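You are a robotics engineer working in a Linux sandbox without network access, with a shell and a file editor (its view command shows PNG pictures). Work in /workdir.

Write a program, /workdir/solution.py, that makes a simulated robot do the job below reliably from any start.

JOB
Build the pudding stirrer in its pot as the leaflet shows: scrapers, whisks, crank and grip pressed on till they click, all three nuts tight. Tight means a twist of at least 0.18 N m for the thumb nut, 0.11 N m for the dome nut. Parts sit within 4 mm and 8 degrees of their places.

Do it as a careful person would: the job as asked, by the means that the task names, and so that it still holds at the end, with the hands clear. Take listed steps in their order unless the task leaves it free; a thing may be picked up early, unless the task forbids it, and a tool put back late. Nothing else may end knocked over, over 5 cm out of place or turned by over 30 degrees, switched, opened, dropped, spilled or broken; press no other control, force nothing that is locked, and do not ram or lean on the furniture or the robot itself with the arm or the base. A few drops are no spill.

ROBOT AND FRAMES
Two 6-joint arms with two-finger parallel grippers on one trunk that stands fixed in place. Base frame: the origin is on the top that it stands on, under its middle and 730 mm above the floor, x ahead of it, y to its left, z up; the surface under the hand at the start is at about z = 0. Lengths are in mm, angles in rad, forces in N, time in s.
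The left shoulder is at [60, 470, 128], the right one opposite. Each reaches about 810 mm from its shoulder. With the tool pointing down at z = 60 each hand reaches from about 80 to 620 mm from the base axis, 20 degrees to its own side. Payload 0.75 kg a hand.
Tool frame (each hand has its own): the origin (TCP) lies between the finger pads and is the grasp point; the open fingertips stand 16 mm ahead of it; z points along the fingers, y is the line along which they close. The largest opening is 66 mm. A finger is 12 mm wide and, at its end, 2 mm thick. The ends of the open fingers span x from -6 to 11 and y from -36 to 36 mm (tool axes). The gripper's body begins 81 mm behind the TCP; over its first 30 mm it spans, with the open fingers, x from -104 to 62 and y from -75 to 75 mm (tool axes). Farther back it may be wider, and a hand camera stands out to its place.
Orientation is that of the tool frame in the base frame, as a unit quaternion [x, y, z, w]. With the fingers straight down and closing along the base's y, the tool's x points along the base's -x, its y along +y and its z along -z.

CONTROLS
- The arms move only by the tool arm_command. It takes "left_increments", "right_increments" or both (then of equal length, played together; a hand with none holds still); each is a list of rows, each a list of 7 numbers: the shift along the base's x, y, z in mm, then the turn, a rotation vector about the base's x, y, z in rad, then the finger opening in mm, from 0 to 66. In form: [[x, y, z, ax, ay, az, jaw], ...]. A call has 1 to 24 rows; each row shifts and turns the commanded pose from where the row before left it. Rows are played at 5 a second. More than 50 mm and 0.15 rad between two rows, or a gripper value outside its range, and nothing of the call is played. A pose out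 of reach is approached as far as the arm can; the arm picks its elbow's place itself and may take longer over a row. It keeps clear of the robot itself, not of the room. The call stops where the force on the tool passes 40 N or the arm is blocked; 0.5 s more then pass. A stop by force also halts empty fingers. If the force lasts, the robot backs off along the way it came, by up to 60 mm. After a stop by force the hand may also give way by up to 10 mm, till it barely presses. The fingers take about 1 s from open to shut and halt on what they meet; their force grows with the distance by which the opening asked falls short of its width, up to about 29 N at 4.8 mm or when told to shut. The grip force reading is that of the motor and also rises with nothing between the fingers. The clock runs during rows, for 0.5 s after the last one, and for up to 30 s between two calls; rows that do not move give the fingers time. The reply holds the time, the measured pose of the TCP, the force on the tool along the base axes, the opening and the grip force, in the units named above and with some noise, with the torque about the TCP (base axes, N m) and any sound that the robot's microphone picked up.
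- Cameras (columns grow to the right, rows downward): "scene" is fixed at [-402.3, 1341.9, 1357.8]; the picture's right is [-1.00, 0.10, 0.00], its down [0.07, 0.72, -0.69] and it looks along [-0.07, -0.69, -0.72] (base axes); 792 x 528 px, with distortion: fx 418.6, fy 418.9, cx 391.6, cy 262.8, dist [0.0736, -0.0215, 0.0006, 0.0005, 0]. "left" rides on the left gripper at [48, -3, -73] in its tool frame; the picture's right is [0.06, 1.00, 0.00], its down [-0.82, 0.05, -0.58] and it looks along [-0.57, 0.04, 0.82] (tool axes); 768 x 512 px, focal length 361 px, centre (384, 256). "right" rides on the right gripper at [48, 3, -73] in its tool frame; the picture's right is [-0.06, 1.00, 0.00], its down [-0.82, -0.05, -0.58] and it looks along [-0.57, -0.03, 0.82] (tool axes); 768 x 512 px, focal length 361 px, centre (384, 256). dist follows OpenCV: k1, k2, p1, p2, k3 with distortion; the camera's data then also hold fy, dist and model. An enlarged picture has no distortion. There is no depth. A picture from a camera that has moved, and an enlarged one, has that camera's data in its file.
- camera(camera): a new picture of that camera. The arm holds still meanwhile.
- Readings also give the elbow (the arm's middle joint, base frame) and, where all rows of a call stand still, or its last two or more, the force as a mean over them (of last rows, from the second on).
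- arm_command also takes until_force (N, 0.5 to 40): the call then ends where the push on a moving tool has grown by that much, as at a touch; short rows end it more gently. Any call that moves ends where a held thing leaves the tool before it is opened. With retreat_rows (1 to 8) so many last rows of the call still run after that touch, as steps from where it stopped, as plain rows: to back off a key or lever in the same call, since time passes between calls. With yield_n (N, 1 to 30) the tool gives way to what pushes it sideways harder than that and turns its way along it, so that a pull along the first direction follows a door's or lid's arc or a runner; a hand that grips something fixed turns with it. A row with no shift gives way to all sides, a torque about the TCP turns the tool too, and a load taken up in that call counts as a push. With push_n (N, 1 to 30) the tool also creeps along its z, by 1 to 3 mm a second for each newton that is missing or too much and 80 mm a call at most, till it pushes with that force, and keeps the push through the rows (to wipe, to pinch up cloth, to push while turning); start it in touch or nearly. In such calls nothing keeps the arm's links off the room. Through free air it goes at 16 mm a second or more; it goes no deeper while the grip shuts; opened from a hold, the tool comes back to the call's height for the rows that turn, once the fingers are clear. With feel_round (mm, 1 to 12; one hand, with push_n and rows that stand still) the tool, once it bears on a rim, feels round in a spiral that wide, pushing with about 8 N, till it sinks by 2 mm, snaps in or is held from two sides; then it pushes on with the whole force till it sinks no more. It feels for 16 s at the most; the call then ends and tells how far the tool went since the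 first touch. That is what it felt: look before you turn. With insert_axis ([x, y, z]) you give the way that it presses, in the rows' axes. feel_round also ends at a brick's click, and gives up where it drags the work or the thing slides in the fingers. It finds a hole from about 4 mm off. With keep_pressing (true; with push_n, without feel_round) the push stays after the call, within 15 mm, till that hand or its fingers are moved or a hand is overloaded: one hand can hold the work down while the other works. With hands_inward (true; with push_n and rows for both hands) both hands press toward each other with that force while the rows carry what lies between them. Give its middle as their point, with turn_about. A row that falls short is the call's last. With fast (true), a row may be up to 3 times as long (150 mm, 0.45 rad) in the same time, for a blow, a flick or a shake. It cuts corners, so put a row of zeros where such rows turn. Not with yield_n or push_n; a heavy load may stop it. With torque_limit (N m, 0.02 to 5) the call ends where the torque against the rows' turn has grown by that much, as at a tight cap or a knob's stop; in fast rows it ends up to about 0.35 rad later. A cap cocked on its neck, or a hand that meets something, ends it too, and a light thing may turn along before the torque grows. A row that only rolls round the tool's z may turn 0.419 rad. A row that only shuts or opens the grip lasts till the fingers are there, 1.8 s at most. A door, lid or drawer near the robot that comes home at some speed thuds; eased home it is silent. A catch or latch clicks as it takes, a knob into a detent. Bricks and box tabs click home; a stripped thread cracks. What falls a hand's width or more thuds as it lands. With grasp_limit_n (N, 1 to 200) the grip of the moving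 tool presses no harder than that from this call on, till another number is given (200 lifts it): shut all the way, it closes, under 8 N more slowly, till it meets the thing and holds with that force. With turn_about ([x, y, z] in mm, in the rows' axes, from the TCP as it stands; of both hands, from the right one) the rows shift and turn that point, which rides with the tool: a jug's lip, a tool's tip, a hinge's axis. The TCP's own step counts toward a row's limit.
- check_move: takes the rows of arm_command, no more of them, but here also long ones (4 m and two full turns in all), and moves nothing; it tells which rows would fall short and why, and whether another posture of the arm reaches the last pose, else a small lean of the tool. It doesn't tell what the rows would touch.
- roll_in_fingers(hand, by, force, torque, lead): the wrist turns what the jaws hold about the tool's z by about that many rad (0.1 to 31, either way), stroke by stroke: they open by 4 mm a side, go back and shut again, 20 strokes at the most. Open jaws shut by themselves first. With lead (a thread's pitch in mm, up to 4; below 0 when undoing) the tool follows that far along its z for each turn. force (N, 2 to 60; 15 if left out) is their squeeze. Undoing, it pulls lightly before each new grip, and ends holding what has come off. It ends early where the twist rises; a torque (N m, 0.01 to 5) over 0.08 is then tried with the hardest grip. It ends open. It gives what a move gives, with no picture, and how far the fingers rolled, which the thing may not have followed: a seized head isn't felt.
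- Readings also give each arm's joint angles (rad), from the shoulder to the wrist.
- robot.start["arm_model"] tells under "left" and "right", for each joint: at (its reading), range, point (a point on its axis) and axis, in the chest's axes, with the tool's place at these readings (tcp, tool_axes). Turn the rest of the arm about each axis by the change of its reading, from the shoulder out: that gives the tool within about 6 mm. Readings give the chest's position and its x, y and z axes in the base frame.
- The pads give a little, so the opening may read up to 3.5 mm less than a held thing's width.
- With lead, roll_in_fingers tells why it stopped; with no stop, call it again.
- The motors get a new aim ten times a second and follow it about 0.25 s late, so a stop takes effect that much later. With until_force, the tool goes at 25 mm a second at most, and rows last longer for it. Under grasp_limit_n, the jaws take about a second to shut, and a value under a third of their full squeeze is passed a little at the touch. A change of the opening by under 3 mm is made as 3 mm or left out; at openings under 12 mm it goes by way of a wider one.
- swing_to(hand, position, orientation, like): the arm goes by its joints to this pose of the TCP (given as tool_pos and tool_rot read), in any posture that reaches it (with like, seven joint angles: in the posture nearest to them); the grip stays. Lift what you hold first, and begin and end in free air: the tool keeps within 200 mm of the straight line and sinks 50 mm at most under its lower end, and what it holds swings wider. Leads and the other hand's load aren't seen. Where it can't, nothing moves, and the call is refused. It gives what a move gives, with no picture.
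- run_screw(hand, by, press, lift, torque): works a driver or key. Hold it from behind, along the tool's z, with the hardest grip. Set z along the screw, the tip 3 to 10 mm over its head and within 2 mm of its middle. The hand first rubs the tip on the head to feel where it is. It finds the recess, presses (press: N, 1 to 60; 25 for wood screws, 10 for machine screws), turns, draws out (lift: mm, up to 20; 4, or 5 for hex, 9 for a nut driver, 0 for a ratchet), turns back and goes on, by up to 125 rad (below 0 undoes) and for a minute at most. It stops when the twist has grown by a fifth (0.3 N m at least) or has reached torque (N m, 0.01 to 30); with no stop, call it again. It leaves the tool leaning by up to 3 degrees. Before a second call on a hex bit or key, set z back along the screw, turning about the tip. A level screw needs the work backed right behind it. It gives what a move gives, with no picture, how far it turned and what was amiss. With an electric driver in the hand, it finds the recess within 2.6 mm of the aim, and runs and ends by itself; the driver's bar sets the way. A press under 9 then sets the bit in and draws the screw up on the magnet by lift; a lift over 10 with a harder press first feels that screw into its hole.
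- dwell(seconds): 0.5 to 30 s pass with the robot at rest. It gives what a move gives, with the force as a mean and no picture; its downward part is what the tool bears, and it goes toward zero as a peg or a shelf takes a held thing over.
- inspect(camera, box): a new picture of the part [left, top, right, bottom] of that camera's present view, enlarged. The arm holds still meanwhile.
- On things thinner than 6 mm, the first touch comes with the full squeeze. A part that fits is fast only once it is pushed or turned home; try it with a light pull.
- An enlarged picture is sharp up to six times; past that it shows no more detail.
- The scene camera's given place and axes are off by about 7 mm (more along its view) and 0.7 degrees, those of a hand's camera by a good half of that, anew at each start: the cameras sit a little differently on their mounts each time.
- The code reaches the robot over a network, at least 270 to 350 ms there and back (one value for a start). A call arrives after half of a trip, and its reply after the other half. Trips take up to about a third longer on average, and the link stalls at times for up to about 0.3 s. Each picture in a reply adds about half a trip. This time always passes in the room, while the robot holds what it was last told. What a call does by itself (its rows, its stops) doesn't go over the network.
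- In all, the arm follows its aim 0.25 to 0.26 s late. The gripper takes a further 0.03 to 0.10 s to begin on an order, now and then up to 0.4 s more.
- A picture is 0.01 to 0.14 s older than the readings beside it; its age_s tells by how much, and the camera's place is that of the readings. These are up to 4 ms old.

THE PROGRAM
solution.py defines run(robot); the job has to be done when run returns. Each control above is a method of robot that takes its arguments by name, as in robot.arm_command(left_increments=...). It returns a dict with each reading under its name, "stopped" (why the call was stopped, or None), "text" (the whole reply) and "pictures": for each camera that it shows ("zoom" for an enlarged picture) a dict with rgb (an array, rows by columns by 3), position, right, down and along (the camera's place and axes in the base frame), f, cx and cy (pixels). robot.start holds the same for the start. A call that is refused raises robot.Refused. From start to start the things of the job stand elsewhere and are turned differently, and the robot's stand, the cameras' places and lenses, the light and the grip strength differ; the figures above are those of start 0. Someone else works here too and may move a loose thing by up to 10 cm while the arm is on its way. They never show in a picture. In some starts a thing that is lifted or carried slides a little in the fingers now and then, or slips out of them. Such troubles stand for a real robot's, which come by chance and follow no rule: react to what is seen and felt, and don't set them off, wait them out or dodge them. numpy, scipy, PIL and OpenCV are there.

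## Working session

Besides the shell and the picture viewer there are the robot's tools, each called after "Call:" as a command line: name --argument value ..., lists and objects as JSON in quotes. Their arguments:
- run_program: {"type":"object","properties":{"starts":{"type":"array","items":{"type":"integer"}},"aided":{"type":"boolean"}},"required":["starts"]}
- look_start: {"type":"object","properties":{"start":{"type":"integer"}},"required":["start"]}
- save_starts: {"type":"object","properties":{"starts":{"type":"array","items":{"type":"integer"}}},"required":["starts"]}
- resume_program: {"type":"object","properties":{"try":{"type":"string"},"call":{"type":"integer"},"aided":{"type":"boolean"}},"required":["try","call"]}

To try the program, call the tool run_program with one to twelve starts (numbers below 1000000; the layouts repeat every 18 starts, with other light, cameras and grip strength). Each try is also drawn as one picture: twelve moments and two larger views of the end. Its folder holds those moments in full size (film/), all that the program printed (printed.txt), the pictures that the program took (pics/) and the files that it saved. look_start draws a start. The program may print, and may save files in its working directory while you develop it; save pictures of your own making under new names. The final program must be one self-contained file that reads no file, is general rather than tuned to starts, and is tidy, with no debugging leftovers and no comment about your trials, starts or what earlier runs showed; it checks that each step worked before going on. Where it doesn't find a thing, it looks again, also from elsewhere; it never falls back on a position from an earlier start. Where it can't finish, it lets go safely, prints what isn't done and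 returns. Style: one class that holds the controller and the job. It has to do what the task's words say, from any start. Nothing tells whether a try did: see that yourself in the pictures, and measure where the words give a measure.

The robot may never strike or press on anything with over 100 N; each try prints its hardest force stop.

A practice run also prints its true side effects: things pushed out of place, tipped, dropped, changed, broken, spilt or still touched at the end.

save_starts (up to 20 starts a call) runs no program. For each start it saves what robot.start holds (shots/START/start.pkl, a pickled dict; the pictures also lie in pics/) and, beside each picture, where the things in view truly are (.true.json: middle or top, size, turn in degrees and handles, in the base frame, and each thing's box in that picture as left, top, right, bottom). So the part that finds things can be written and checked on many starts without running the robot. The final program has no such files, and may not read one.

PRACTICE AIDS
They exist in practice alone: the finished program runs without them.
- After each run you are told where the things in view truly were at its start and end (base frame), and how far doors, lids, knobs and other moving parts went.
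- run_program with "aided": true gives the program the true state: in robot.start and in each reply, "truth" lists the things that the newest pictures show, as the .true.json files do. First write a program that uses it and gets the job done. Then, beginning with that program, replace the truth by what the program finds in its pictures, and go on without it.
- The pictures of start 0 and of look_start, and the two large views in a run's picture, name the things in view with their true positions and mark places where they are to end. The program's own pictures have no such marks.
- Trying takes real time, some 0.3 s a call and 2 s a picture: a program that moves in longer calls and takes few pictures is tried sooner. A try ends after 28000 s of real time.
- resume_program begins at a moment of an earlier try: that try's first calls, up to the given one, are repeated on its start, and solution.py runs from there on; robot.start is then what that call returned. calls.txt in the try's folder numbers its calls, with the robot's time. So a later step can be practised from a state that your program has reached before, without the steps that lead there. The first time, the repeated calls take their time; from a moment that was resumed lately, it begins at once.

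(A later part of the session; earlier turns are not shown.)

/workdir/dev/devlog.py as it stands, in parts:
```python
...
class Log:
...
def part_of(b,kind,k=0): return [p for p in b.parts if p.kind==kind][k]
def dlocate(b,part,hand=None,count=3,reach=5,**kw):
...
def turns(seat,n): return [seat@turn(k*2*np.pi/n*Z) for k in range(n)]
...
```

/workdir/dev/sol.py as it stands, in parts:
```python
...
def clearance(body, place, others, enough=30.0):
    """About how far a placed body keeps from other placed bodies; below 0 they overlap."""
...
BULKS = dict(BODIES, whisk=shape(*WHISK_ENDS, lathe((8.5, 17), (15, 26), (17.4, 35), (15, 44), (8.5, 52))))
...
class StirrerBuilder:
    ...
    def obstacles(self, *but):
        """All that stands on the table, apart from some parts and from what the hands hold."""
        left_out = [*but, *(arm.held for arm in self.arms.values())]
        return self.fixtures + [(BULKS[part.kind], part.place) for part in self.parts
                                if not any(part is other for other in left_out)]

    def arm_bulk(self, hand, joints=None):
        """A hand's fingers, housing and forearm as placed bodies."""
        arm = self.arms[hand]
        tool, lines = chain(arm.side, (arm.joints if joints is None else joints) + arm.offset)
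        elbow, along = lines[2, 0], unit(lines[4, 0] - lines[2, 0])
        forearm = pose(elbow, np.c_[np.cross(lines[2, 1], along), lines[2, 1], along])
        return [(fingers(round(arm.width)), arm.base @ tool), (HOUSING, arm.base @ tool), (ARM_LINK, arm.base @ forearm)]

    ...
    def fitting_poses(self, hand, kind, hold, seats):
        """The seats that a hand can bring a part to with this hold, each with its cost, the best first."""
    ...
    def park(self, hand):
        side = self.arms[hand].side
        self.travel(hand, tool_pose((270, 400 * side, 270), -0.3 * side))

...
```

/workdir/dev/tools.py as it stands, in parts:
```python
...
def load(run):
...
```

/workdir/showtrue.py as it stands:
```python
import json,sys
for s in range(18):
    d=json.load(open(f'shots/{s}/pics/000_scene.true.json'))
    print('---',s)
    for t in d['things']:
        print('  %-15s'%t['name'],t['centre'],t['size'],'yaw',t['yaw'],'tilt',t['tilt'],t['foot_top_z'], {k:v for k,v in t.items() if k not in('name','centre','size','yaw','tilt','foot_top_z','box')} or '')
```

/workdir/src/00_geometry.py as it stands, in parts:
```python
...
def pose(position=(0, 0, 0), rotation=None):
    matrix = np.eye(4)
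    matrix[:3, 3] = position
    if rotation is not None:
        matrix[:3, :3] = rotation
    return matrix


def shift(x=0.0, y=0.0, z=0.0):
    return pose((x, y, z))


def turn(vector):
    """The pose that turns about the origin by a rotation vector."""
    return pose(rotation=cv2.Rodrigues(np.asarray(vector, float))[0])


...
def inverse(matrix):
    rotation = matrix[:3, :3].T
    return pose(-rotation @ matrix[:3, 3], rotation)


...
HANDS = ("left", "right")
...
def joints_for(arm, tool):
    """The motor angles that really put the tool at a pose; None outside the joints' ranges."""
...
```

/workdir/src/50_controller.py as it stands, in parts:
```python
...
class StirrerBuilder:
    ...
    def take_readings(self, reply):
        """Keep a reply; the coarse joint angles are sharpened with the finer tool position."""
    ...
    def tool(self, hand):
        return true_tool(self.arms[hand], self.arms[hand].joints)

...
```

```bash
cd /workdir && cat src/65_handling.py src/90_job.py; cat dev/devlog.py dev/r1.py build.py
```

```text
    # ------------------------------------------------------------ taking and passing parts

    def effort(self, hand, *tools):
        """The worst strain over some tool poses; infinite if one is out of reach."""
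        postures = [joints_for(self.arms[hand], tool) for tool in tools]
        return np.inf if any(joints is None for joints in postures) else max(map(strain, postures))

    def fitting_poses(self, hand, kind, hold, seats):
        """The seats that a hand can bring a part to with this hold, each with its cost, the best first."""
        others, found = self.obstacles(), []
        for seat in seats:
            tool = seat @ inverse(hold)
            cost = self.effort(hand, tool, shift(z=KINDS[kind].entry + 12) @ tool)
            if cost < np.inf:
                room = self.room(hand, tool, others, KINDS[kind].width + 8, enough=10)
                if room > -1:
                    found.append((cost + 0.15 * (10 - room), seat))
        return sorted(found, key=lambda item: item[0])

    def choose_grasp(self, part, seats):
        """The hand and tool pose to take a part with; best is a hold that also serves to fit it."""
        kind, found = part.kind, []
        for way, pitch in product(("top", "side", "bottom"), (0, 0.2, -0.2, 0.45, -0.45)):
            for grasp in holds(kind, way, pitch):
                tool = part.place @ grasp
                lean = angle_between(tool[:3, 2], -Z)
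                for hand in HANDS if lean < 0.65 else ():
                    cost = self.effort(hand, tool, tool @ shift(z=-45)) + lean + 4 * abs(pitch)
                    if cost < np.inf:
                        found.append((cost, hand, tool, way, pitch))
        floor = apply(part.place, BULKS[kind].corners)[:, 2].min()
        others, best = self.obstacles(part)[1:], (np.inf, None, None, None)
        for cost, hand, tool, way, pitch in sorted(found, key=lambda item: item[0])[:80]:
            if cost >= best[0]:
                break
            opening = min(span_between(kind, inverse(tool) @ part.place) + 22, OPEN)
            sunk = floor + 2.0 - apply(tool, fingers(round(opening)).corners)[:, 2].min()
            tool = tool @ shift(z=-np.clip(sunk, 0, 4))
            room = min(self.room(hand, tool @ shift(z=-back), others, opening, enough=8) for back in (0, 20, 45))
            cost += 0.3 * (8 - room) + 3 * max(-room, 0) + max(sunk - 2, 0)
            if way == "top" and cost < best[0]:
                options = [self.fitting_poses(hand, kind, inverse(tool) @ part.place, seats[::step])
                           for step in [4 if len(seats) > 20 else 1]][0]
                cost += min([option[0] for option in options] + [4])
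            else:
                cost += 4
            if cost < best[0]:
                best = cost, hand, tool, opening
        if best[1] is None:
            raise Trouble(f"no hand can take the {kind} where it lies")
        return best[1:]

    def neighbours(self, part):
        """The other parts that may hide some of a part."""
        return [(BODIES[other.kind], other.place) for other in self.parts if other is not part
                and norm(other.place[:2, 3] - part.place[:2, 3]) < 40 + 1.3 * (BODIES[other.kind].radius + BODIES[part.kind].radius)]

    def measure_held(self, hand, helper_views=(), play=(2.5, 1.5, 0.7, 0.03, 0.12, 0.06), reach=2.5):
        """Measure how a part sits in the fingers; tells how well the pictures agree with that."""
        arm = self.arms[hand]
        part, body = arm.held, BODIES[arm.held.kind]
        part.place = self.tool(hand) @ arm.hold
        views = [view for view in (self.close_up(hand, body, part.place), *helper_views) if view]
        tool = views[0].tool
        part.place, score = fit_shape(body, tool @ arm.hold, views, self.neighbours(part), reach, play, tool)
        change = inverse(tool) @ part.place
        self.note(f"held {part.kind} {[v.index for v in views]} score {score:.2f} moved {apply(change, body.middle) - apply(arm.hold, body.middle)} "
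                  f"turned {np.degrees(rotation_between(arm.hold, change))} w {arm.width}")
        arm.hold = change
        return score

    def close_on(self, hand, part):
        """Shut the fingers on a part and take note of how it sits."""
        arm = self.arms[hand]
        hold = inverse(self.tool(hand)) @ part.place
        self.set_jaw(hand, 0.0)
        arm.held, arm.hold = part, shift(y=-apply(hold, self.pad_on(part, hold))[1]) @ hold

    @staticmethod
    def pad_on(part, hold):
        """The point on a part's middle plane or axis that lies between the pads."""
        pad = apply(inverse(hold), PAD)
        axis = np.array([0, 49.0 * (part.kind == "lid"), pad[2]])
        return axis

    def pick(self, part, seats):
        hand, tool, opening = self.choose_grasp(part, seats)
        arm = self.arms[hand]
        arm.jaw = opening
        self.travel(hand, tool @ shift(z=-45))
        self.move(hand, tool @ shift(z=-12), step=15)
        self.settle(hand, tool, PAD, across=1.0, height=1.2)
        self.close_on(hand, part)
        self.move(hand, shift(z=30) @ tool @ shift(z=-15), step=10, rest=1)
        self.measure_held(hand)
        return hand

    def plan_hand_over(self, giver, seats):
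        """Poses for both hands at which the other hand can take a part from its top."""
        taker, arm = OTHER[giver], self.arms[giver]
        kind, grasps = arm.held.kind, []
        opening = min(KINDS[kind].width + 20, OPEN)
        giving = [(fingers(round(arm.width)), inverse(arm.hold)), (HOUSING, inverse(arm.hold))]
        for grasp in holds(kind, "top"):
            room = self.room(taker, grasp, giving, opening, enough=9)
            if room > 0:
                grasps.append((0.4 * (9 - room), grasp))
        best = (np.inf, None, None)
        for x, z, yaw, lean, roll in product((250, 320), (270,), (0, 0.5, -0.5), (0.5, 0.8, 1.1, 1.4), np.arange(8) * np.pi / 4):
            tool = tool_pose((x, 0, z), yaw - arm.side * np.pi / 2, lean) @ turn(roll * Z)
            cost = self.effort(giver, tool)
            for extra, grasp in grasps if cost < best[0] else ():
                goal = tool @ arm.hold @ grasp
                total = cost + extra + (self.effort(taker, goal, goal @ shift(z=-60)) if cost + extra < best[0] else np.inf)
                if total < best[0]:
                    best = total, tool, grasp
        if best[1] is None:
            raise Trouble(f"the {kind} cannot be passed on")
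        self.note("handover cost", best[0], max(-g[0] for g in grasps))
        return best[1], best[2], opening

    def hand_over(self, giver, seats):
        """Pass a part to the other hand, which takes it from its top."""
        taker, arm = OTHER[giver], self.arms[giver]
        part, body = arm.held, BODIES[arm.held.kind]
        tool, grasp, opening = self.plan_hand_over(giver, seats)
        self.travel(giver, tool, rest=3)
        self.arms[taker].jaw = opening
        self.travel(taker, self.tool(giver) @ arm.hold @ grasp @ shift(z=-55), rest=2)
        self.measure_held(giver, [self.close_up(taker, body, self.tool(giver) @ arm.hold)])
        goal = part.place @ grasp
        self.move(taker, goal @ shift(z=-15), step=15)
        self.note('gap', self.settle(taker, goal, PAD, across=1.0, height=1.0), self.reply["stopped"])
        self.close_on(taker, part)
        self.set_jaw(giver, min(arm.width + 24, OPEN))
        arm.held = None
        self.move(giver, self.tool(giver) @ shift(z=-60), step=15)
        self.measure_held(taker, [self.close_up(giver, body, self.tool(taker) @ self.arms[taker].hold)])
        return taker

    def park(self, hand):
        side = self.arms[hand].side
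        self.travel(hand, tool_pose((270, 400 * side, 270), -0.3 * side))

    def note(self, text):
        print(f"{self.reply['clock']:6.0f} s  {text}")

import pickle, time, sys, traceback
np.set_printoptions(precision=2,suppress=True,linewidth=180)
class Log:
    def __init__(s,robot):
        s._r=robot; s.start=robot.start; s.Refused=robot.Refused; s._f=open('log.pkl','wb'); s.tag=''; s.n=0; s.npic=0; s.T={}; s._put('start',{},robot.start)
    def _put(s,n,kw,r):
        q={k:v for k,v in r.items() if k!='pictures'}
        q['pictures']={c:{a:b for a,b in p.items() if a!='rgb'} for c,p in r.get('pictures',{}).items()}
        if r.get('truth'): s.truth=r['truth']
        if n!='start': s.npic+=len(q['pictures'])
        pickle.dump((n,kw,q,s.tag),s._f); s._f.flush()
    def __getattr__(s,n):
        def call(**kw):
            r=getattr(s._r,n)(**kw); s.n+=1; s._put(n,kw,r); return r
        return call
class Dev(StirrerBuilder):
    def __init__(s,robot):
        s._v=open('views.pkl','wb'); s._out=open('out.txt','w')
        super().__init__(Log(robot))
    def photograph(s,hand,box=None):
        v=super().photograph(hand,box); v.index=s.robot.npic-1; v.call=s.robot.n; v.tag=s.robot.tag
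        pickle.dump({**{k:x for k,x in vars(v).items() if k not in('rgb','fingers')},'grips':[(round(a.width),f[1]) for a,f in zip(s.arms.values(),v.fingers)],'truth':getattr(s.robot,'truth',None)},s._v); s._v.flush()
        return v
    def note(s,*text):
        print(f"[{s.robot.n} p{s.robot.npic} {s.reply['clock']:.0f}s]",*text,file=s._out,flush=True)
    def true(s,name):
        return [t for t in s.robot.truth if t['name']==name]
    def dump_cal(s):
        pickle.dump({h:vars(a) for h,a in s.arms.items()},open('cal.pkl','wb'))
        for h,a in s.arms.items():
            s.note(h,'off',np.degrees(a.offset),'mount',a.mount[:3,3],np.degrees(rotation_between(a.given_mount,a.mount)),'base',a.base[:3,3],np.degrees(rotation_between(np.eye(4),a.base)))
NAMES={'stirring pot':'pot','stirrer paddle':'paddle','half lid':'lid','wooden bridge':'bridge','shaft bush':'bush','pot scraper':'scraper','whisk cage':'whisk','thumb nut':'thumb nut','stirrer crank':'crank','dome nut':'dome nut','wooden grip':'grip'}
def true_guesses(t):
    k=NAMES[t['name']]; b=BODIES[k]
    return [pose(t['centre'])@turn(np.radians(t['yaw'])*Z)@turn(np.radians(t['tilt']*sg)*X)@pose(-b.middle) for sg in ((1,-1) if 3<t['tilt']<177 else (1,))]
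def true_world(b,plane):
    T=b.robot.start['truth']
    for t in T:
        if t['name'] in NAMES: b.parts.append(SimpleNamespace(kind=NAMES[t['name']],place=true_guesses(t)[0],guesses=true_guesses(t)))
    y0=[t for t in T if t['name']=='stirrer paddle'][0]['centre'][1]-275
    b.fixtures=[(shape(block(2000,3000,-50,0),spacing=100),pose()),(shape(block(260,310,0,10),spacing=3),shift(363,y0+295)),(shape(block(280,310,0,10),spacing=3),shift(363,y0-305)),
      (shape(block(440,330,0,30),spacing=5),plane)]+[(shape(lathe((100,0),(100,25)),lathe((65,0),(65,150)),spacing=5),shift(*a.base[:2,3])) for a in b.arms.values()]
def part_of(b,kind,k=0): return [p for p in b.parts if p.kind==kind][k]
def dlocate(b,part,hand=None,count=3,reach=5,**kw):
    body=BODIES[part.kind]; hand=hand or b.nearest_hand(part.place[:3,3])
    V=b.look_at(hand,body,part.place,count,**kw)
    G=getattr(part,'guesses',None) or [part.place]; part.guesses=None
    others=[(BODIES[p.kind],p.place) for p in b.parts if p is not part and norm(p.place[:2,3]-part.place[:2,3])<130]
    R=[fit_shape(body,g,V,others,reach=reach) for g in G]
    part.place,sc=max(R,key=lambda r:r[1])
    b.note('locate',part.kind,[v.index for v in V],apply(part.place,body.middle),part.place[:3,2],'yaw %.1f'%np.degrees(heading(part.place[:3,0])),'score',np.array([r[1] for r in R]))
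    return V
def say(b,hand,*t):
    r=b.reply; b.note(*t,'tcp',b.tool(hand)[:3,3],'F',b.arms[hand].force,'w',r[hand+'_width'],'gf',r[hand+'_gripper_force'],'stop',r['stopped'],[l for l in r['text'].split('\n') if not l.startswith(('left_','right_','clock','chest','truth'))][:4])
import base64,zlib
def checkpoint(b,name):
    st={'arms':{h:{k:v for k,v in vars(a).items()} for h,a in b.arms.items()},'parts':b.parts,'extra':{k:v for k,v in vars(b).items() if k not in('arms','parts','robot','_v','_out','reply','fixtures')}}
    pickle.dump(st,open(f'ck_{name}.pkl','wb')); b.note('CHECKPOINT',name,'call',b.robot.n+getattr(b,'n0',0))
def restore(b,blob):
    st=pickle.loads(zlib.decompress(base64.b64decode(blob)))
    for h,a in st['arms'].items(): vars(b.arms[h]).update(a)
    b.parts=st['parts']; vars(b).update(st['extra'])
def true_fixtures(b):
    y0,plane=b.y0,b.plane
    b.fixtures=[(shape(block(2000,3000,-50,-2),spacing=100),pose()),(shape(block(260,310,0,10),spacing=3),shift(363,y0+295)),(shape(block(280,310,0,10),spacing=3),shift(363,y0-305)),
      (shape(block(440,330,0,30),spacing=5),plane)]+[(shape(lathe((100,0),(100,25)),lathe((65,0),(65,150)),spacing=5),shift(*a.base[:2,3])) for a in b.arms.values()]
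def drag_pot(b,to):
    pot=part_of(b,'pot'); h=b.nearest_hand(pot.place[:3,3]); c=pot.place[:3,3].copy()
    g=min((tool_pose(c+(-83,0,67),y)@pose(-PAD) for y in(np.pi/2,-np.pi/2)),key=lambda t:b.effort(h,t))
    b.arms[h].jaw=30; b.travel(h,shift(z=50)@g); b.settle(h,g,across=1); b.set_jaw(h,0)
    hold=inverse(b.tool(h))@pot.place; g=shift(*(np.array(to)-c[:2]))@g
    b.move(h,g,step=6); b.move(h,g,step=6)
    pot.place=b.tool(h)@hold
    b.set_jaw(h,30); b.move(h,shift(z=60)@b.tool(h)); b.arms[h].jaw=66; dlocate(b,pot); b.park(h)
def turns(seat,n): return [seat@turn(k*2*np.pi/n*Z) for k in range(n)]
def start(robot):
    b=Dev(robot)
    if BLOB: restore(b,BLOB); b.n0=N0; true_fixtures(b); return b,True
    b.plane=b.calibrate(); b.dump_cal(); true_world(b,b.plane)
    b.y0=part_of(b,'paddle').place[1,3]-275; true_fixtures(b); return b,False
def hover(b,h,seat,entry,off=(0,0)):
    a=b.arms[h]; part=a.held; body=BODIES[part.kind]; o=OTHER[h]
    up=shift(off[0],off[1],entry+4)@seat
    b.travel(h,shift(z=25)@up@inverse(a.hold),rest=2)
    part.place=b.tool(h)@a.hold
    own=unit(part.place[:3,3]-(b.tool(h)@a.mount)[:3,3]); b.arms[o].jaw=66
    V=b.look_at(o,body,part.place,1,slopes=(30,42),used=[own])
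    b.measure_held(h,V,play=(2,2,2,.1,.1,.1))
    gap=b.settle(h,up@inverse(a.hold),a.hold[:3,3],across=.5,tries=8); say(b,h,'hover gap %.2f'%gap)
def rel(b,h,seat): return (inverse(seat)@b.tool(h)@b.arms[h].hold)[:3,3]
def release(b,h,extra=10):
    a=b.arms[h]; a.held.place=b.tool(h)@a.hold; b.set_jaw(h,a.width+extra); a.held=None
    b.move(h,shift(z=50)@b.tool(h),step=8); a.jaw=66
def run(robot):
    b,resumed=start(robot)
    try:
        pot=part_of(b,'pot'); pad=part_of(b,'paddle')
        if not resumed:
            dlocate(b,pot); drag_pot(b,(205,0)); checkpoint(b,'pot')
        dlocate(b,pad); seats=turns(pot.place@shift(z=3),2)
        h=b.pick(pad,seats); a=b.arms[h]
        seat=b.fitting_poses(h,'paddle',a.hold,seats)[0][1]
        hover(b,h,seat,77+4)
        b.move(h,shift(z=14)@seat@inverse(a.hold),step=6); say(b,h,'down',rel(b,h,seat))
        b.move(h,shift(z=-3)@seat@inverse(a.hold),step=3); say(b,h,'down',rel(b,h,seat))
        b.move(h,shift(z=-3)@seat@inverse(a.hold),step=3); say(b,h,'down',rel(b,h,seat))
        release(b,h); b.park(OTHER[h]); dlocate(b,pad,h,slopes=(58,70,80),reach=3); b.note('paddle in pot',(inverse(pot.place)@pad.place)[:3]); b.park(h)
        checkpoint(b,'paddle')
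        for kind,k,at in(('scraper',0,(60,0,5)),('scraper',1,(-60,0,5)),('whisk',0,(0,46,5)),('whisk',1,(0,-46,5))):
            part=part_of(b,kind,k); dlocate(b,part)
            seats=turns(pad.place@shift(*at),KINDS[kind].symmetry or 24)
            h=b.pick(part,seats)
            if b.arms[h].hold[2,2]>-.9: 
                h=b.hand_over(h,seats); b.park(OTHER[h])
            a=b.arms[h]; F=b.fitting_poses(h,kind,a.hold,seats); b.note('options',[round(f[0],2) for f in F][:5]); seat=F[0][1]
            hover(b,h,seat,KINDS[kind].entry); checkpoint(b,f'{kind}{k}')
            b.move(h,shift(z=-12)@b.tool(h),step=2); say(b,h,'in',rel(b,h,seat))
            b.close_up(OTHER[h],BODIES[kind],seat)
            for f in (8,20,28):
                b.play(h,[],8,push_n=f); say(b,h,'push',f,rel(b,h,seat))
                if 'click' in b.reply['text']: break
            release(b,h); b.close_up(OTHER[h],BODIES[kind],seat); b.park(h); b.park(OTHER[h])
    except Exception: b.note(traceback.format_exc())
"""usage: build.py [dev script ...] [ck=runs/NNN_startS/ck_name.pkl] -> solution.py (src/*.py, then dev scripts appended)"""
import glob,sys,base64,zlib,re,os
s=''.join(open(f).read() for f in sorted(glob.glob('/workdir/src/*.py')))
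open('/workdir/dev/sol.py','w').write(s)
if len(sys.argv)>1:
    s+='\n\n'+open('/workdir/dev/devlog.py').read(); blob=None; n0=0
    for f in sys.argv[1:]:
        if f.startswith('ck='):
            f=f[3:]; blob=base64.b64encode(zlib.compress(open(f,'rb').read())).decode()
            name=os.path.basename(f)[3:-4]
            n0=int(re.findall(r'CHECKPOINT %s call (\d+)'%re.escape(name),open(os.path.dirname(f)+'/out.txt').read())[-1]); print('resume',os.path.dirname(f),'call',n0)
        else: s+='\n\n'+open(f).read()
    s+=f'\nBLOB={blob!r}\nN0={n0}\n'
compile(s,'solution.py','exec')
open('/workdir/solution.py','w').write(s)
```

```bash
cd /workdir && cat dev/tools.py dev/meas.py && ls runs/014_start4 runs/014_start4/pics | head -70; cat runs/014_start4/printed.txt | tail; python3 showtrue.py | sed -n '/^4\b/,+20p' | head -30
```

```text
import pickle, glob, numpy as np, cv2, json
from PIL import Image
from scipy.spatial.transform import Rotation as Rot
np.set_printoptions(precision=2,suppress=True,linewidth=180)
def load(run):
    L=[]
    with open(f'{run}/log.pkl','rb') as f:
        while True:
            try: L.append(pickle.load(f))
            except EOFError: break
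    files=sorted([x for x in glob.glob(f'{run}/pics/*.png') if not x.split('/')[-1].startswith('000_')],key=lambda x:int(x.split('/')[-1].split('_')[0]))
    pics=[]
    k=0
    for i,(n,kw,r,tag) in enumerate(L):
        if n=='start': 
            continue
        for c,p in r['pictures'].items():
            p['file']=files[k]; k+=1; p['call']=i; p['tag']=tag; p['r']=r; p['hand']=kw.get('camera'); p['kind']=c
            pics.append(p)
    return L,pics
def rgb(p): return np.array(Image.open(p['file']).convert('RGB'))
def camT(p):
    R=np.stack([p['right'],p['down'],p['along']],1); U,_,V=np.linalg.svd(R)
    return U@V,np.array(p['position'],float)
def montage(ims,cols,out,size=None):
    ims=[Image.fromarray(m) if isinstance(m,np.ndarray) else m for m in ims]
    if size: ims=[m.resize(size,Image.LANCZOS) for m in ims]
    w,h=ims[0].size
    W=Image.new('RGB',(w*cols,h*((len(ims)+cols-1)//cols)))
    for i,m in enumerate(ims): W.paste(m,((i%cols)*w,(i//cols)*h))
    W.save(out)
from types import SimpleNamespace
def views(run):
    files=sorted([x for x in glob.glob(f'{run}/pics/*.png') if not x.split('/')[-1].startswith('000_')],key=lambda x:int(x.split('/')[-1].split('_')[0]))
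    V=[]
    with open(f'{run}/views.pkl','rb') as f:
        while True:
            try: d=pickle.load(f)
            except EOFError: break
            v=View(**d); v.file=files[v.index] if v.index<len(files) else None; V.append(v)
    return V
class View(SimpleNamespace):
    @property
    def rgb(s):
        if '_rgb' not in vars(s): s._rgb=np.array(Image.open(s.file).convert('RGB'))
        return s._rgb
def ortho(v,plane,xr,yr,s=4,grid=10,gain=1,gamma=1):
    """picture on a plane (pose; x right, y down), with mm grid"""
    K=np.array([[v.f,0,v.centre[0]],[0,v.f,v.centre[1]],[0,0,1]])
    H=K@(np.linalg.inv(v.pose)@plane)[:3,[0,1,3]]@np.array([[1/s,0,xr[0]],[0,1/s,yr[0]],[0,0,1]])
    im=cv2.warpPerspective(v.rgb,H,(int((xr[1]-xr[0])*s),int((yr[1]-yr[0])*s)),flags=cv2.INTER_CUBIC|cv2.WARP_INVERSE_MAP)
    im=(np.clip(im/255*gain,0,1)**gamma*255).astype(np.uint8); o=im.copy()
    for x in range(int(np.ceil(xr[0]/grid))*grid,int(xr[1]),grid):
        u=int(round((x-xr[0])*s)); cv2.line(o,(u,0),(u,o.shape[0]),(0,255,255) if x else (255,0,0),1); cv2.putText(im,str(x),(u+1,10),0,.33,(255,255,0))
    for y in range(int(np.ceil(yr[0]/grid))*grid,int(yr[1]),grid):
        u=int(round((y-yr[0])*s)); cv2.line(o,(0,u),(o.shape[1],u),(0,255,255) if y else (255,0,0),1); cv2.putText(im,str(y),(1,u-1),0,.33,(255,255,0))
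    return cv2.addWeighted(im,.75,o,.25,0)
from tools import *
from sol import *
import sol
def load_views(run):
    V={v.index:v for v in views(run)}
    for v in V.values():
        v.fingers=[(fingers(w),t) for w,t in getattr(v,'grips',[])]
    return V
def overlay(body,place,v,others=(),crop=True,size=440,gamma=.65,mg=12):
    e=seen_edges(body,place,v,others,most=3000)
    im=((v.rgb/255)**gamma*255).astype(np.uint8)
    if len(e.pixels)==0: return cv2.resize(im,(size,size))
    lo,hi=e.pixels.min(0)-mg,e.pixels.max(0)+mg; c=(lo+hi)/2; r=(hi-lo).max()/2; s=size/(2*r)
    M=np.array([[-s,0,size/2+s*c[0]],[0,-s,size/2+s*c[1]]])
    im=cv2.warpAffine(im,M,(size,size),flags=cv2.INTER_CUBIC)
    for p in e.pixels@M[:,:2].T+M[:,2]: cv2.circle(im,tuple(int(round(x*16)) for x in p),10,(0,255,0),-1,cv2.LINE_AA,4)
    return im
def fit_params(make,par,cases,free=None,iters=5):
    """cases: [[place,views,play]]"""
    par=dict(par); free=list(free or par)
    for it,width in enumerate(np.geomspace(1.0,.18,iters)):
        body=make(**par); D=[]
        for n in free:
            b=make(**{**par,n:par[n]+1e-3}); assert b.edges.shape==body.edges.shape,n
            e=b.edges[body.owner]; D.append((e[:,0]+body.share[:,None]*(e[:,1]-e[:,0])-body.points)/1e-3)
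        D=np.array(D); H=np.eye(len(free))/1.0; g=np.zeros(len(free)); S=[]
        for c in cases:
            c[0],sc=fit_shape(body,c[0],c[1],reach=max(width*2,.5),play=c[2]); S.append(sc)
            A=[];r=[];W=[]
            for k,v in enumerate(c[1]):
                e=seen_edges(body,c[0],v,most=2000)
                if len(e.points)<5: continue
                J=np.stack([((project(v,e.points+.1*a)-e.pixels)*e.normals).sum(1)/.1/e.scale for a in np.eye(3)],1)
                off,st=edge_candidates(v,e,int(np.median(e.scale)*(3*width+.6))+3); off=off/e.scale[:,None]
                rows=np.zeros((len(J),len(free)+6+2*len(c[1])))
                rows[:,:len(free)]=np.einsum('pnj,nj->np',D[:,e.chosen]@c[0][:3,:3].T,J)
                rows[:,len(free):len(free)+6]=np.c_[J,np.cross(e.points-c[0][:3,3],J)]
                rows[:,len(free)+6+2*k:len(free)+8+2*k]=e.normals
                sp=np.maximum(width,1/e.scale); sh=np.zeros(2)
                for _ in range(4):
                    l=st*np.exp(-.5*((off-(e.normals@sh)[:,None])/sp[:,None])**2); j=l.argmax(1); i=np.arange(len(j))
                    w=l[i,j]/(l[i,j]+.25)*e.weights/sp**2*.3; o=off[i,j]
                    sh=np.linalg.solve(e.normals.T@(e.normals*w[:,None])+np.eye(2),e.normals.T@(w*o))
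                A.append(rows); r.append(o); W.append(w)
            A=np.vstack(A); r=np.concatenate(r); W=np.concatenate(W)
            M=A.T@(A*W[:,None])+np.diag(np.r_[np.zeros(len(free)),1/np.array(c[2],float)**2,np.full(2*len(c[1]),16)]); b=A.T@(W*r); n=len(free)
            K=np.linalg.solve(M[n:,n:],np.c_[M[n:,:n],b[n:]])
            H+=M[:n,:n]-M[:n,n:]@K[:,:n]; g+=b[:n]-M[:n,n:]@K[:,n]
        d=np.linalg.solve(H,g)
        for n,x in zip(free,d): par[n]+=x
    print({n:round(float(par[n]),2) for n in free},'sd',np.sqrt(np.diag(np.linalg.inv(H))),'scores',np.array(S))
    body=make(**par)
    for c in cases: print('   mid',apply(c[0],body.middle),'axis',c[0][:3,2],'yaw',round(np.degrees(heading(c[0][:3,0])),1))
    return par,body
def from_truth(t,middle):
    return pose(t[0])@turn(np.radians(t[1])*Z)@turn(np.radians(t[2])*X)@pose(-np.array(middle,float))
runs/014_start4:
cal.pkl
calls.txt
ck_pot.pkl
film
film.png
log.pkl
out.txt
pics
printed.txt
solution.py
views.pkl

runs/014_start4/pics:
000_left.json
000_left.png
000_right.json
000_right.png
000_scene.json
000_scene.png
004_left.json
004_left.png
006_left.json
006_left.png
009_left.json
009_left.png
011_left.json
011_left.png
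014_left.json
014_left.png
017_left.json
017_left.png
020_left.json
020_left.png
022_left.json
022_left.png
025_left.json
025_left.png
027_left.json
027_left.png
030_left.json
030_left.png
032_left.json
032_left.png
035_left.json
035_left.png
038_left.json
038_left.png
043_right.json
043_right.png
046_right.json
046_right.png
048_right.json
048_right.png
051_right.json
051_right.png
053_right.json
053_right.png
056_right.json
056_right.png
059_right.json
059_right.png
061_right.json
061_right.png
064_right.json
064_right.png
066_right.json
066_right.png
069_right.json
069_right.png
```

```bash
cd /workdir && cat > dev/off.py <<'E'
"""offline helper: builds a Dev controller at a moment of a run without a robot"""
import sys,pickle,os
sys.path.insert(0,'/workdir/dev')
from tools import *
def module(run=None):
    ns={}
    src=''.join(open(f).read() for f in sorted(glob.glob('/workdir/src/*.py')))+'\n\n'+open('/workdir/dev/devlog.py').read()
    exec(compile(src,'sol','exec'),ns); return ns
class Fake:
    class Refused(Exception): pass
    def __init__(s,start): s.start=start
def at(run,ck,call=None,ns=None):
    ns=ns or module(); L,_=load(run)
    b=ns['StirrerBuilder'](Fake(L[0][2]))
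    st=pickle.load(open(f'{run}/ck_{ck}.pkl','rb'))
    for h,a in st['arms'].items(): vars(b.arms[h]).update(a)
    b.parts=st['parts']; vars(b).update(st['extra'])
    if hasattr(b,'y0'): ns['true_fixtures'](b)
    if call:
        r=[l[2] for l in L[:call+1] if 'left_joint angles' in l[2]][-1]; b.take_readings(r)
    b.note=lambda *t:print(*t)
    return b,ns,L
E
cat > dev/t12.py <<'E'
from off import *
b,ns,L=at('/workdir/runs/014_start4','pot',90); globals().update(ns)
a=b.arms['left']; pad=part_of(b,'paddle'); pad.place=pose((432,293.7,4.8))@turn(np.radians(-44.8)*Z)
pad.place=shift(z=45)@pad.place
a.held=pad; a.hold=inverse(b.tool('left'))@pad.place; print(a.hold,b.tool('left'),a.joints)
pot=part_of(b,'pot'); seat=b.fitting_poses('left','paddle',a.hold,turns(pot.place@shift(z=3),2))[0][1]
goal=shift(z=110)@seat@inverse(a.hold); end=joints_for(a,goal); print(goal,end)
others=b.obstacles()+b.arm_bulk('right')
for j in (a.joints,end,a.joints-.25*np.eye(6)[1],end-.25*np.eye(6)[1]):
    bulk=b.arm_bulk('left',j); bulk.append((BULKS['paddle'],bulk[0][1]@a.hold))
    print([[(k,round(clearance(bd,p,[o],30))) for k,o in enumerate(others) if clearance(bd,p,[o],30)<30] for bd,p in bulk])
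print([p.kind for p in b.parts])
E
cd dev && python3 t12.py
```

```text
[[-0.97 -0.26  0.01  3.69]
 [-0.26  0.97 -0.01  0.82]
 [-0.01 -0.01 -1.   94.93]
 [ 0.    0.    0.    1.  ]] [[ -0.87   0.5   -0.01 436.08]
 [  0.5    0.87   0.   291.  ]
 [  0.01  -0.01  -1.   144.68]
 [  0.     0.     0.     1.  ]] [ 0.47  0.22  1.55 -0.05  1.36 -0.12]
[[ -0.27   0.96  -0.02 204.56]
 [  0.96   0.27   0.01  -7.06]
 [  0.01  -0.02  -1.   205.88]
 [  0.     0.     0.     1.  ]] [ 1.3   0.56  0.82 -0.04  1.75 -0.07]
[[], [], [], [(13, 27)]]
[[], [(20, -5), (21, -15)], [(21, 26)], [(6, 24)]]
[[], [], [], []]
[[], [(21, -9)], [], []]
['pot', 'paddle', 'lid', 'lid', 'bridge', 'bush', 'scraper', 'whisk', 'thumb nut', 'scraper', 'whisk', 'thumb nut', 'crank', 'dome nut', 'grip']
```

```bash
cd /workdir && python3 - <<'E'
import re
s=open('dev/devlog.py').read()
s=s.replace("dlocate(b,pot); b.park(h)","dlocate(b,pot,h); b.park(h)")
open('dev/devlog.py','w').write(s)
s=open('dev/r1.py').read()
s=s.replace("        dlocate(b,pad); seats","        b.park('right'); dlocate(b,pad); seats")
open('dev/r1.py','w').write(s)
E
python3 build.py dev/r1.py ck=runs/014_start4/ck_pot.pkl; head -5 runs/014_start4/calls.txt; sed -n 76,80p runs/014_start4/calls.txt
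```

```text
resume runs/014_start4 call 77
1 2.5 s arm_command
2 5.3 s arm_command
3 5.6 s camera
4 7.3 s arm_command
5 7.6 s camera
76 173.4 s inspect
77 177.4 s arm_command
78 179.5 s arm_command
79 179.8 s inspect
80 184.6 s arm_command
```

Call:
resume_program --try "014_start4" --call 77 --aided true

```text
start 4: the program crashed; ended at 178 s after 0 calls; force stops 0; side effects: none; picture: runs/015_start4/film.png
truly, at the start (base frame, mm): stirring pot middle [365.0, 15.0, 52.0], turned -90.0 degrees; stirrer paddle middle [435.0, 290.0, 71.0], turned -45.0 degrees; half lid middle [418.0, -277.0, 22.0], turned 1.0 degrees; half lid middle [409.0, -420.0, 22.0], turned -36.0 degrees; wooden bridge middle [363.0, -194.0, 24.0], turned 1.0 degrees; shaft bush middle [283.0, -473.0, 11.0], turned 106.0 degrees; pot scraper middle [257.0, 437.0, 17.0], turned -4.0 degrees; whisk cage middle [290.0, 349.0, 27.0], turned 33.0 degrees; thumb nut middle [330.0, 230.0, 17.0], turned -90.0 degrees; pot scraper middle [210.0, 171.0, 14.0], turned 178.0 degrees; whisk cage middle [314.0, 475.0, 17.0], turned 62.0 degrees; thumb nut middle [151.0, 200.0, 7.0], turned -124.0 degrees; stirrer crank middle [294.0, -292.0, 27.0], turned -89.0 degrees; dome nut middle [173.0, -413.0, 10.0], turned -164.0 degrees; wooden grip middle [115.0, -254.0, 12.0], turned -160.0 degrees; bridge board middle [364.0, -294.0, 9.0], turned -89.0 degrees
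truly, at the end (base frame, mm): stirring pot middle [205.0, -3.0, 52.0], turned -89.0 degrees; stirrer paddle middle [435.0, 290.0, 71.0], turned -45.0 degrees; half lid middle [418.0, -277.0, 22.0], turned 1.0 degrees; half lid middle [409.0, -420.0, 22.0], turned -36.0 degrees; wooden bridge middle [363.0, -194.0, 24.0], turned 1.0 degrees; shaft bush middle [283.0, -473.0, 11.0], turned 106.0 degrees; pot scraper middle [257.0, 437.0, 17.0], turned -4.0 degrees; whisk cage middle [290.0, 349.0, 27.0], turned 33.0 degrees; thumb nut middle [330.0, 230.0, 17.0], turned -90.0 degrees; pot scraper middle [210.0, 171.0, 14.0], turned 178.0 degrees; whisk cage middle [314.0, 475.0, 17.0], turned 62.0 degrees; thumb nut middle [151.0, 200.0, 7.0], turned -124.0 degrees; stirrer crank middle [294.0, -292.0, 27.0], turned -89.0 degrees; dome nut middle [173.0, -413.0, 10.0], turned -164.0 degrees; wooden grip middle [115.0, -254.0, 12.0], turned -160.0 degrees; paddle board middle [365.0, 310.0, 5.0], turned -90.0 degrees
Traceback (most recent call last):
  File "solution.py", line 1144, in run
    b,resumed=start(robot)
              ~~~~~^^^^^^^
  File "solution.py", line 1124, in start
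    b=Dev(robot)
  File "solution.py", line 1066, in __init__
    super().__init__(Log(robot))
    ~~~~~~~~~~~~~~~~^^^^^^^^^^^^
  File "solution.py", line 617, in __init__
    arm.given_mount = inverse(read_tool(arm, arm.joints)) @ self.camera_pose(robot.start["pictures"][hand])
                                                                             ~~~~~~~~~~~~~~~~~~~~~~~^^^^^^
KeyError: 'left'
```

```bash
cd /workdir && python3 - <<'E'
s=open('dev/devlog.py').read()
s=s.replace("""        super().__init__(Log(robot))
""","""        log=Log(robot)
        if globals().get('BLOB'): log.start=dict(log.start,pictures={h:dict(position=[0,0,0],right=[1,0,0],down=[0,1,0],along=[0,0,1]) for h in HANDS})
        super().__init__(log)
""")
open('dev/devlog.py','w').write(s)
E
python3 build.py dev/r1.py ck=runs/014_start4/ck_pot.pkl
```

```text
resume runs/014_start4 call 77
```

Call:
resume_program --try "014_start4" --call 77 --aided true

```text
start 4: the program ran to its end; ended at 313 s after 60 calls; force stops 0; side effects: st scraper0 is still touched; picture: runs/016_start4/film.png
truly, at the start (base frame, mm): stirring pot middle [365.0, 15.0, 52.0], turned -90.0 degrees; stirrer paddle middle [435.0, 290.0, 71.0], turned -45.0 degrees; half lid middle [418.0, -277.0, 22.0], turned 1.0 degrees; half lid middle [409.0, -420.0, 22.0], turned -36.0 degrees; wooden bridge middle [363.0, -194.0, 24.0], turned 1.0 degrees; shaft bush middle [283.0, -473.0, 11.0], turned 106.0 degrees; pot scraper middle [257.0, 437.0, 17.0], turned -4.0 degrees; whisk cage middle [290.0, 349.0, 27.0], turned 33.0 degrees; thumb nut middle [330.0, 230.0, 17.0], turned -90.0 degrees; pot scraper middle [210.0, 171.0, 14.0], turned 178.0 degrees; whisk cage middle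 [314.0, 475.0, 17.0], turned 62.0 degrees; thumb nut middle [151.0, 200.0, 7.0], turned -124.0 degrees; stirrer crank middle [294.0, -292.0, 27.0], turned -89.0 degrees; dome nut middle [173.0, -413.0, 10.0], turned -164.0 degrees; wooden grip middle [115.0, -254.0, 12.0], turned -160.0 degrees; bridge board middle [364.0, -294.0, 9.0], turned -89.0 degrees
truly, at the end (base frame, mm): stirring pot middle [205.0, -3.0, 52.0], turned -89.0 degrees; stirrer paddle middle [204.0, -5.0, 66.0], turned -90.0 degrees; half lid middle [418.0, -277.0, 22.0], turned 1.0 degrees; half lid middle [409.0, -420.0, 22.0], turned -36.0 degrees; wooden bridge middle [363.0, -194.0, 24.0], turned 1.0 degrees; shaft bush middle [283.0, -473.0, 11.0], turned 106.0 degrees; pot scraper middle [310.0, -10.0, 243.0], turned -117.0 degrees; whisk cage middle [309.0, 347.0, 27.0], turned -7.0 degrees; thumb nut middle [330.0, 230.0, 17.0], turned -90.0 degrees; whisk cage middle [314.0, 475.0, 17.0], turned 62.0 degrees; thumb nut middle [151.0, 200.0, 7.0], turned -124.0 degrees; stirrer crank middle [294.0, -292.0, 27.0], turned -89.0 degrees; dome nut middle [173.0, -413.0, 10.0], turned -164.0 degrees; wooden grip middle [115.0, -254.0, 12.0], turned -160.0 degrees; bridge board middle [364.0, -294.0, 9.0], turned -89.0 degrees; stirrer leaflet middle [637.0, 15.0, 133.0], turned -90.0 degrees
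```

```bash
cd /workdir && cat $(ls -d runs/* | tail -1)/out.txt
```

```text
[8 p3 198s] locate paddle [0, 1, 2] [432.06 293.7   65.86] [0.01 0.   1.  ] yaw -44.8 score [0.58]
[19 p4 220s] held paddle [3] score 0.60 moved [-0.62  0.54 -0.13] turned [-0.17  0.15 -0.01] w 8.8
[23 p6 229s] held paddle [5, 4] score 0.52 moved [ 0.65 -0.21  0.4 ] turned [-0.07 -0.18  0.03] w 8.8
[31 p6 246s] hover gap 1.83 tcp [205.36  -7.02 189.03] F [ 1.1 -0.5  2. ] w 8.8 gf 32.8 stop None ["left joints allow a turn about the tool's z of: [2.967, -3.142]"]
[32 p6 249s] down [-2.28 -0.02 13.44] tcp [204.25  -4.28 113.04] F [ 1.3 -1.5  2.2] w 8.8 gf 33.0 stop None ["left joints allow a turn about the tool's z of: [2.967, -3.142]"]
[33 p6 251s] down [ 0.02 -1.83 -0.05] tcp [202.72  -6.12  99.58] F [ 1.4 -4.5 11.6] w 8.8 gf 33.3 stop None ["left joints allow a turn about the tool's z of: [2.967, -3.142]"]
[34 p6 253s] down [ 0.16 -1.92  0.13] tcp [202.9   -6.31  99.76] F [-4.1 10.6  5.1] w 8.8 gf 32.7 stop None ["left joints allow a turn about the tool's z of: [2.967, -3.142]"]
[44 p9 275s] locate paddle [6, 7, 8] [201.69  -1.57  63.6 ] [0.01 0.   1.  ] yaw -89.6 score [0.56]
[44 p9 275s] paddle in pot [[ 1.    0.    0.   -1.04]
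 [-0.    1.   -0.   -1.41]
 [-0.    0.    1.    4.44]]
[45 p9 280s] CHECKPOINT paddle call 122
[52 p12 295s] locate scraper [9, 10, 11] [253.07 440.4   13.84] [-0.08 -1.    0.  ] yaw -4.4 score [0.74 0.56]
[59 p13 307s] held scraper [12] score 0.76 moved [0.31 0.8  0.14] turned [-1.12 -0.1   0.57] w 29.3
[59 p13 307s] handover cost 0.0377268627817722 -0.0
[60 p13 313s] Traceback (most recent call last):
  File "solution.py", line 1165, in run
    h=b.hand_over(h,seats); b.park(OTHER[h])
  File "solution.py", line 1027, in hand_over
    self.travel(taker, self.tool(giver) @ arm.hold @ grasp @ shift(z=-55), rest=2)
    ~~~~~~~~~~~^^^^^^^^^^^^^^^^^^^^^^^^^^^^^^^^^^^^^^^^^^^^^^^^^^^^^^^^^^^^^^^^^^^
  File "solution.py", line 845, in travel
    raise Trouble(f"the {hand} hand finds no free way to {np.round(goal[:3, 3])}")
<run_path>.Trouble: the right hand finds no free way to [244.   6. 198.]
```

```bash
cd /workdir && cat > dev/t13.py <<'E'
from off import *
b,ns,L=at('/workdir/runs/016_start4','paddle'); globals().update(ns)
for i,(n,kw,r,tag) in enumerate(L):
    if n=='arm_command' and 10<=i<=34:
        b.take_readings(r); h='left' if 'left_increments' in kw else 'right'
        rows=np.array(kw[h+'_increments']); print(i,h,len(rows),rows[:,:3].sum(0),b.tool(h)[:3,3],b.arms[h].joints*1000,b.arms[h].force)
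E
cd dev && python3 t13.py; cat base.py kin.py | head -80
```

```text
import numpy as np, pickle, json
from PIL import Image
from scipy.spatial.transform import Rotation as Rot
DOWN=np.array([[-1.,0,0],[0,1,0],[0,0,-1]])
def rz(a): return Rot.from_rotvec([0,0,a]).as_matrix()
def ry(a): return Rot.from_rotvec([0,a,0]).as_matrix()
def rx(a): return Rot.from_rotvec([a,0,0]).as_matrix()
def proj(p,X):
    d=np.asarray(X,float)-p['position']
    z=d@p['along']
    return np.stack([p['cx']+p['f']*(d@p['right'])/z, p['cy']+p['f']*(d@p['down'])/z],-1)
class Log:
    def __init__(s,robot):
        s._r=robot; s.start=robot.start; s.Refused=robot.Refused; s._f=open('log.pkl','wb'); s.tag=''; s._put('start',{},robot.start)
    def _put(s,n,kw,r):
        q={k:v for k,v in r.items() if k!='pictures'}
        q['pictures']={c:{a:b for a,b in p.items() if a!='rgb'} for c,p in r.get('pictures',{}).items()}
        pickle.dump((n,kw,q,s.tag),s._f); s._f.flush()
    def __getattr__(s,n):
        def call(**kw):
            r=getattr(s._r,n)(**kw); s._put(n,kw,r); return r
        return call
class B:
    def __init__(s,robot):
        s.r=Log(robot); s.last=robot.start; s.jaw={'left':66,'right':66}; s.n=0
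        s.T={}
        for t in robot.start.get('truth',[]): s.T.setdefault(t['name'],[]).append(t)
    def pose(s,h):
        return np.array(s.last[h+'_tool_pos'],float), Rot.from_quat(s.last[h+'_tool_rot']).as_matrix()
    def move(s,h,p,R=None,jaw=None,step=40,**kw):
        p0,R0=s.pose(h)
        if R is None: R=R0
        if jaw is not None: s.jaw[h]=jaw
        d=np.array(p)-p0; w=Rot.from_matrix(R@R0.T).as_rotvec()
        n=int(max(1,np.ceil(np.linalg.norm(d)/step),np.ceil(np.linalg.norm(w)/0.14)))
        rows=[[*(d/n),*(w/n),s.jaw[h]]]*n
        rows=[[float(v) for v in r] for r in rows]
        for i in range(0,n,24):
            s.last=s.r.arm_command(**{h+'_increments':rows[i:i+24]},**kw)
            if s.last['stopped']: print('stopped',s.last['stopped']); break
        return s.last
    def cam(s,h):
        r=s.r.camera(camera=h); s.camr=r; return r['pictures'][h]
    def zoom(s,h,u,v,w):
        u=np.clip(u,w*1.5,768-w*1.5); v=np.clip(v,w,512-w)
        return s.r.inspect(camera=h,box=[int(u-w*1.5),int(v-w),int(u+w*1.5),int(v+w)])['pictures']['zoom']
import numpy as np
from scipy.spatial.transform import Rotation as Rot
def rz(a): c,s=np.cos(a),np.sin(a); return np.array([[c,-s,0],[s,c,0],[0,0,1.]])
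def ry(a): c,s=np.cos(a),np.sin(a); return np.array([[c,0,s],[0,1,0],[-s,0,c]])
SG={'left':1,'right':-1}
def chain(h,q):
    """q: six angles. returns R,t, joint points, axes"""
    s=SG[h]; t=np.array([60,470.*s,128]); pts=[];ax=[]
    R=rz(-s*q[0]); pts.append(t); ax.append(np.array([0,0,-s*1.]))
    pts.append(t); ax.append(R[:,1]); R=R@ry(q[1]); t=t+R@[59.55,0,300]
    pts.append(t); ax.append(R[:,1]); R=R@ry(q[2]); t=t+R@[0,0,300]
    pts.append(t); ax.append(-s*R[:,2]); R=R@rz(-s*q[3])
    pts.append(t); ax.append(R[:,1]); R=R@ry(q[4])
    pts.append(t); ax.append(-s*R[:,2]); R=R@rz(-s*q[5]); t=t+R@[0,0,199.8]
    return R,t,np.array(pts),np.array(ax)
def q6(q): return np.array([q[0],q[1],*q[3:]],float)
def refine(h,q,R,t):
    for _ in range(4):
        R1,t1,p,a=chain(h,q)
        J=np.r_[np.cross(a,t1-p).T,200*a.T]
        q=q+np.linalg.lstsq(J,np.r_[t-t1,200*Rot.from_matrix(R@R1.T).as_rotvec()],rcond=1e-3)[0]
    return q
def grav(h,q):
    R,t,p,a=chain(h,q)
    ms=[(0.8,(p[1]+p[2])/2,1),(0.7,(p[2]+p[4])/2,2),(0.9,t-R@[0,0,115],5)]
    tau=np.zeros(6)
    for m,c,j in ms:
        for i in range(j+1): tau[i]+=a[i]@np.cross((c-p[i])/1000,[0,0,-9.81*m])
    return tauTraceback (most recent call last):
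  File "/workdir/dev/t13.py", line 2, in <module>
    b,ns,L=at('/workdir/runs/016_start4','paddle'); globals().update(ns)
           ~~^^^^^^^^^^^^^^^^^^^^^^^^^^^^^^^^^^^^^
  File "/workdir/dev/off.py", line 14, in at
    b=ns['StirrerBuilder'](Fake(L[0][2]))
  File "sol", line 617, in __init__
KeyError: 'left'
```

```bash
cd /workdir && sed -i "s|b=ns\['StirrerBuilder'\](Fake(L\[0\]\[2\]))|b=ns['StirrerBuilder'](Fake(dict(L[0][2],pictures={h:dict(position=[0,0,0],right=[1,0,0],down=[0,1,0],along=[0,0,1]) for h in ('left','right')})))|" dev/off.py && cd dev && python3 t13.py
```

```text
10 left 2 [  1.55   1.93 -22.8 ] [436.   291.75 116.38] [ 473.42  245.19 1613.4   -55.6  1269.24 -116.73] [ 1.5 -1.5  3.4]
11 left 6 [ -0.25  -0.94 -15.7 ] [437.67 292.6  101.04] [ 469.66  258.82 1647.08  -55.72 1212.8  -123.8 ] [0.2 0.  3.7]
12 left 6 [-1.39 -1.05 -0.43] [435.15 290.78 101.86] [ 474.65  257.72 1645.87  -52.22 1222.14 -119.94] [1.  0.2 3.1]
13 left 6 [ 1.12  0.72 -1.19] [435.38 292.38  99.15] [ 471.95  258.09 1654.87  -54.51 1210.99 -121.78] [ 1.4 -1.9  3.7]
14 left 6 [ 0.9  -0.87  1.48] [436.02 290.3   99.98] [ 471.32  262.71 1645.11  -44.62 1217.69 -125.85] [ 1.2 -0.8  2.7]
15 left 6 [0.32 1.17 0.76] [438.08 293.92  99.33] [ 465.62  265.17 1643.69  -54.05 1218.02 -126.75] [ 1.4 -1.6  2.7]
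16 left 6 [-1.79 -2.42  1.31] [435.79 291.24 103.02] [ 474.02  256.19 1644.04  -54.48 1223.18 -118.69] [ 1.3 -1.2  3.1]
17 left 1 [0. 0. 0.] [435.68 291.09 102.26] [ 473.43  256.52 1646.21  -52.24 1220.1  -118.84] [ 0.5 -1.6  5.3]
18 left 6 [ 2.99  0.92 56.24] [436.27 290.65 143.96] [ 473.93  224.54 1548.36  -51.33 1354.59 -126.34] [ 1.9 -1.6 -6.5]
20 left 17 [-237.91 -302.33   51.8 ] [203.92  -7.54 206.12] [1298.01  543.79  849.66  -42.05 1726.19  -72.94] [-2.1  7.  -3.8]
21 right 18 [-139.29  307.06    5.31] [ 131.89 -115.05  269.83] [1649.1  -386.11 2010.07 -697.89  919.59  956.5 ] [-0.3 -0.1  4.3]
24 left 6 [  1.12   2.67 -24.82] [206.47  -5.   185.28] [1292.08  524.35  952.51  -43.99 1646.06  -76.61] [0.8 0.1 1.3]
25 left 6 [-1.95 -1.39 -0.67] [203.59  -6.12 184.71] [1299.32  523.6   955.74  -46.8  1641.86  -71.77] [ 0.7 -1.3  1.2]
26 left 6 [ 0.94 -0.27 -0.11] [204.21  -6.85 184.59] [1300.7   525.51  952.92  -52.17 1640.45  -71.93] [ 0.4 -2.7  2.5]
27 left 6 [ 0.35  0.49 -0.05] [204.77  -7.32 183.37] [1294.95  533.54  943.54  -39.72 1647.78  -75.03] [ 1.3 -0.5  1.9]
28 left 6 [-0.21  0.9   1.32] [205.17  -4.45 186.75] [1297.48  516.92  960.02  -52.09 1641.95  -75.  ] [ 0.8 -0.6  2.5]
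29 left 6 [-0.66 -1.9  -2.24] [203.91  -7.17 183.28] [1298.23  532.41  945.75  -44.08 1647.47  -73.19] [0.3 1.9 0.2]
30 left 6 [0.65 0.77 1.37] [204.15  -6.69 181.57] [1298.63  532.3   951.62  -47.   1644.32  -73.09] [ 1.9 -5.6  2.5]
31 left 6 [0.39 0.26 3.05] [205.36  -7.02 189.03] [1293.3   523.13  942.11  -38.62 1646.51  -76.97] [ 1.1 -0.5  2. ]
32 left 13 [ -1.42   1.78 -75.33] [204.25  -4.28 113.04] [1297.4   526.44 1190.48  -50.6  1405.75  -69.63] [ 1.3 -1.5  2.2]
33 left 6 [  1.11  -1.53 -16.53] [202.72  -6.12  99.58] [1298.87  537.01 1218.17  -44.72 1363.51  -76.8 ] [ 1.4 -4.5 11.6]
34 left 2 [ 2.68 -3.22  0.59] [202.9   -6.31  99.76] [1297.63  538.78 1214.58  -42.15 1366.67  -80.24] [-4.1 10.6  5.1]
```

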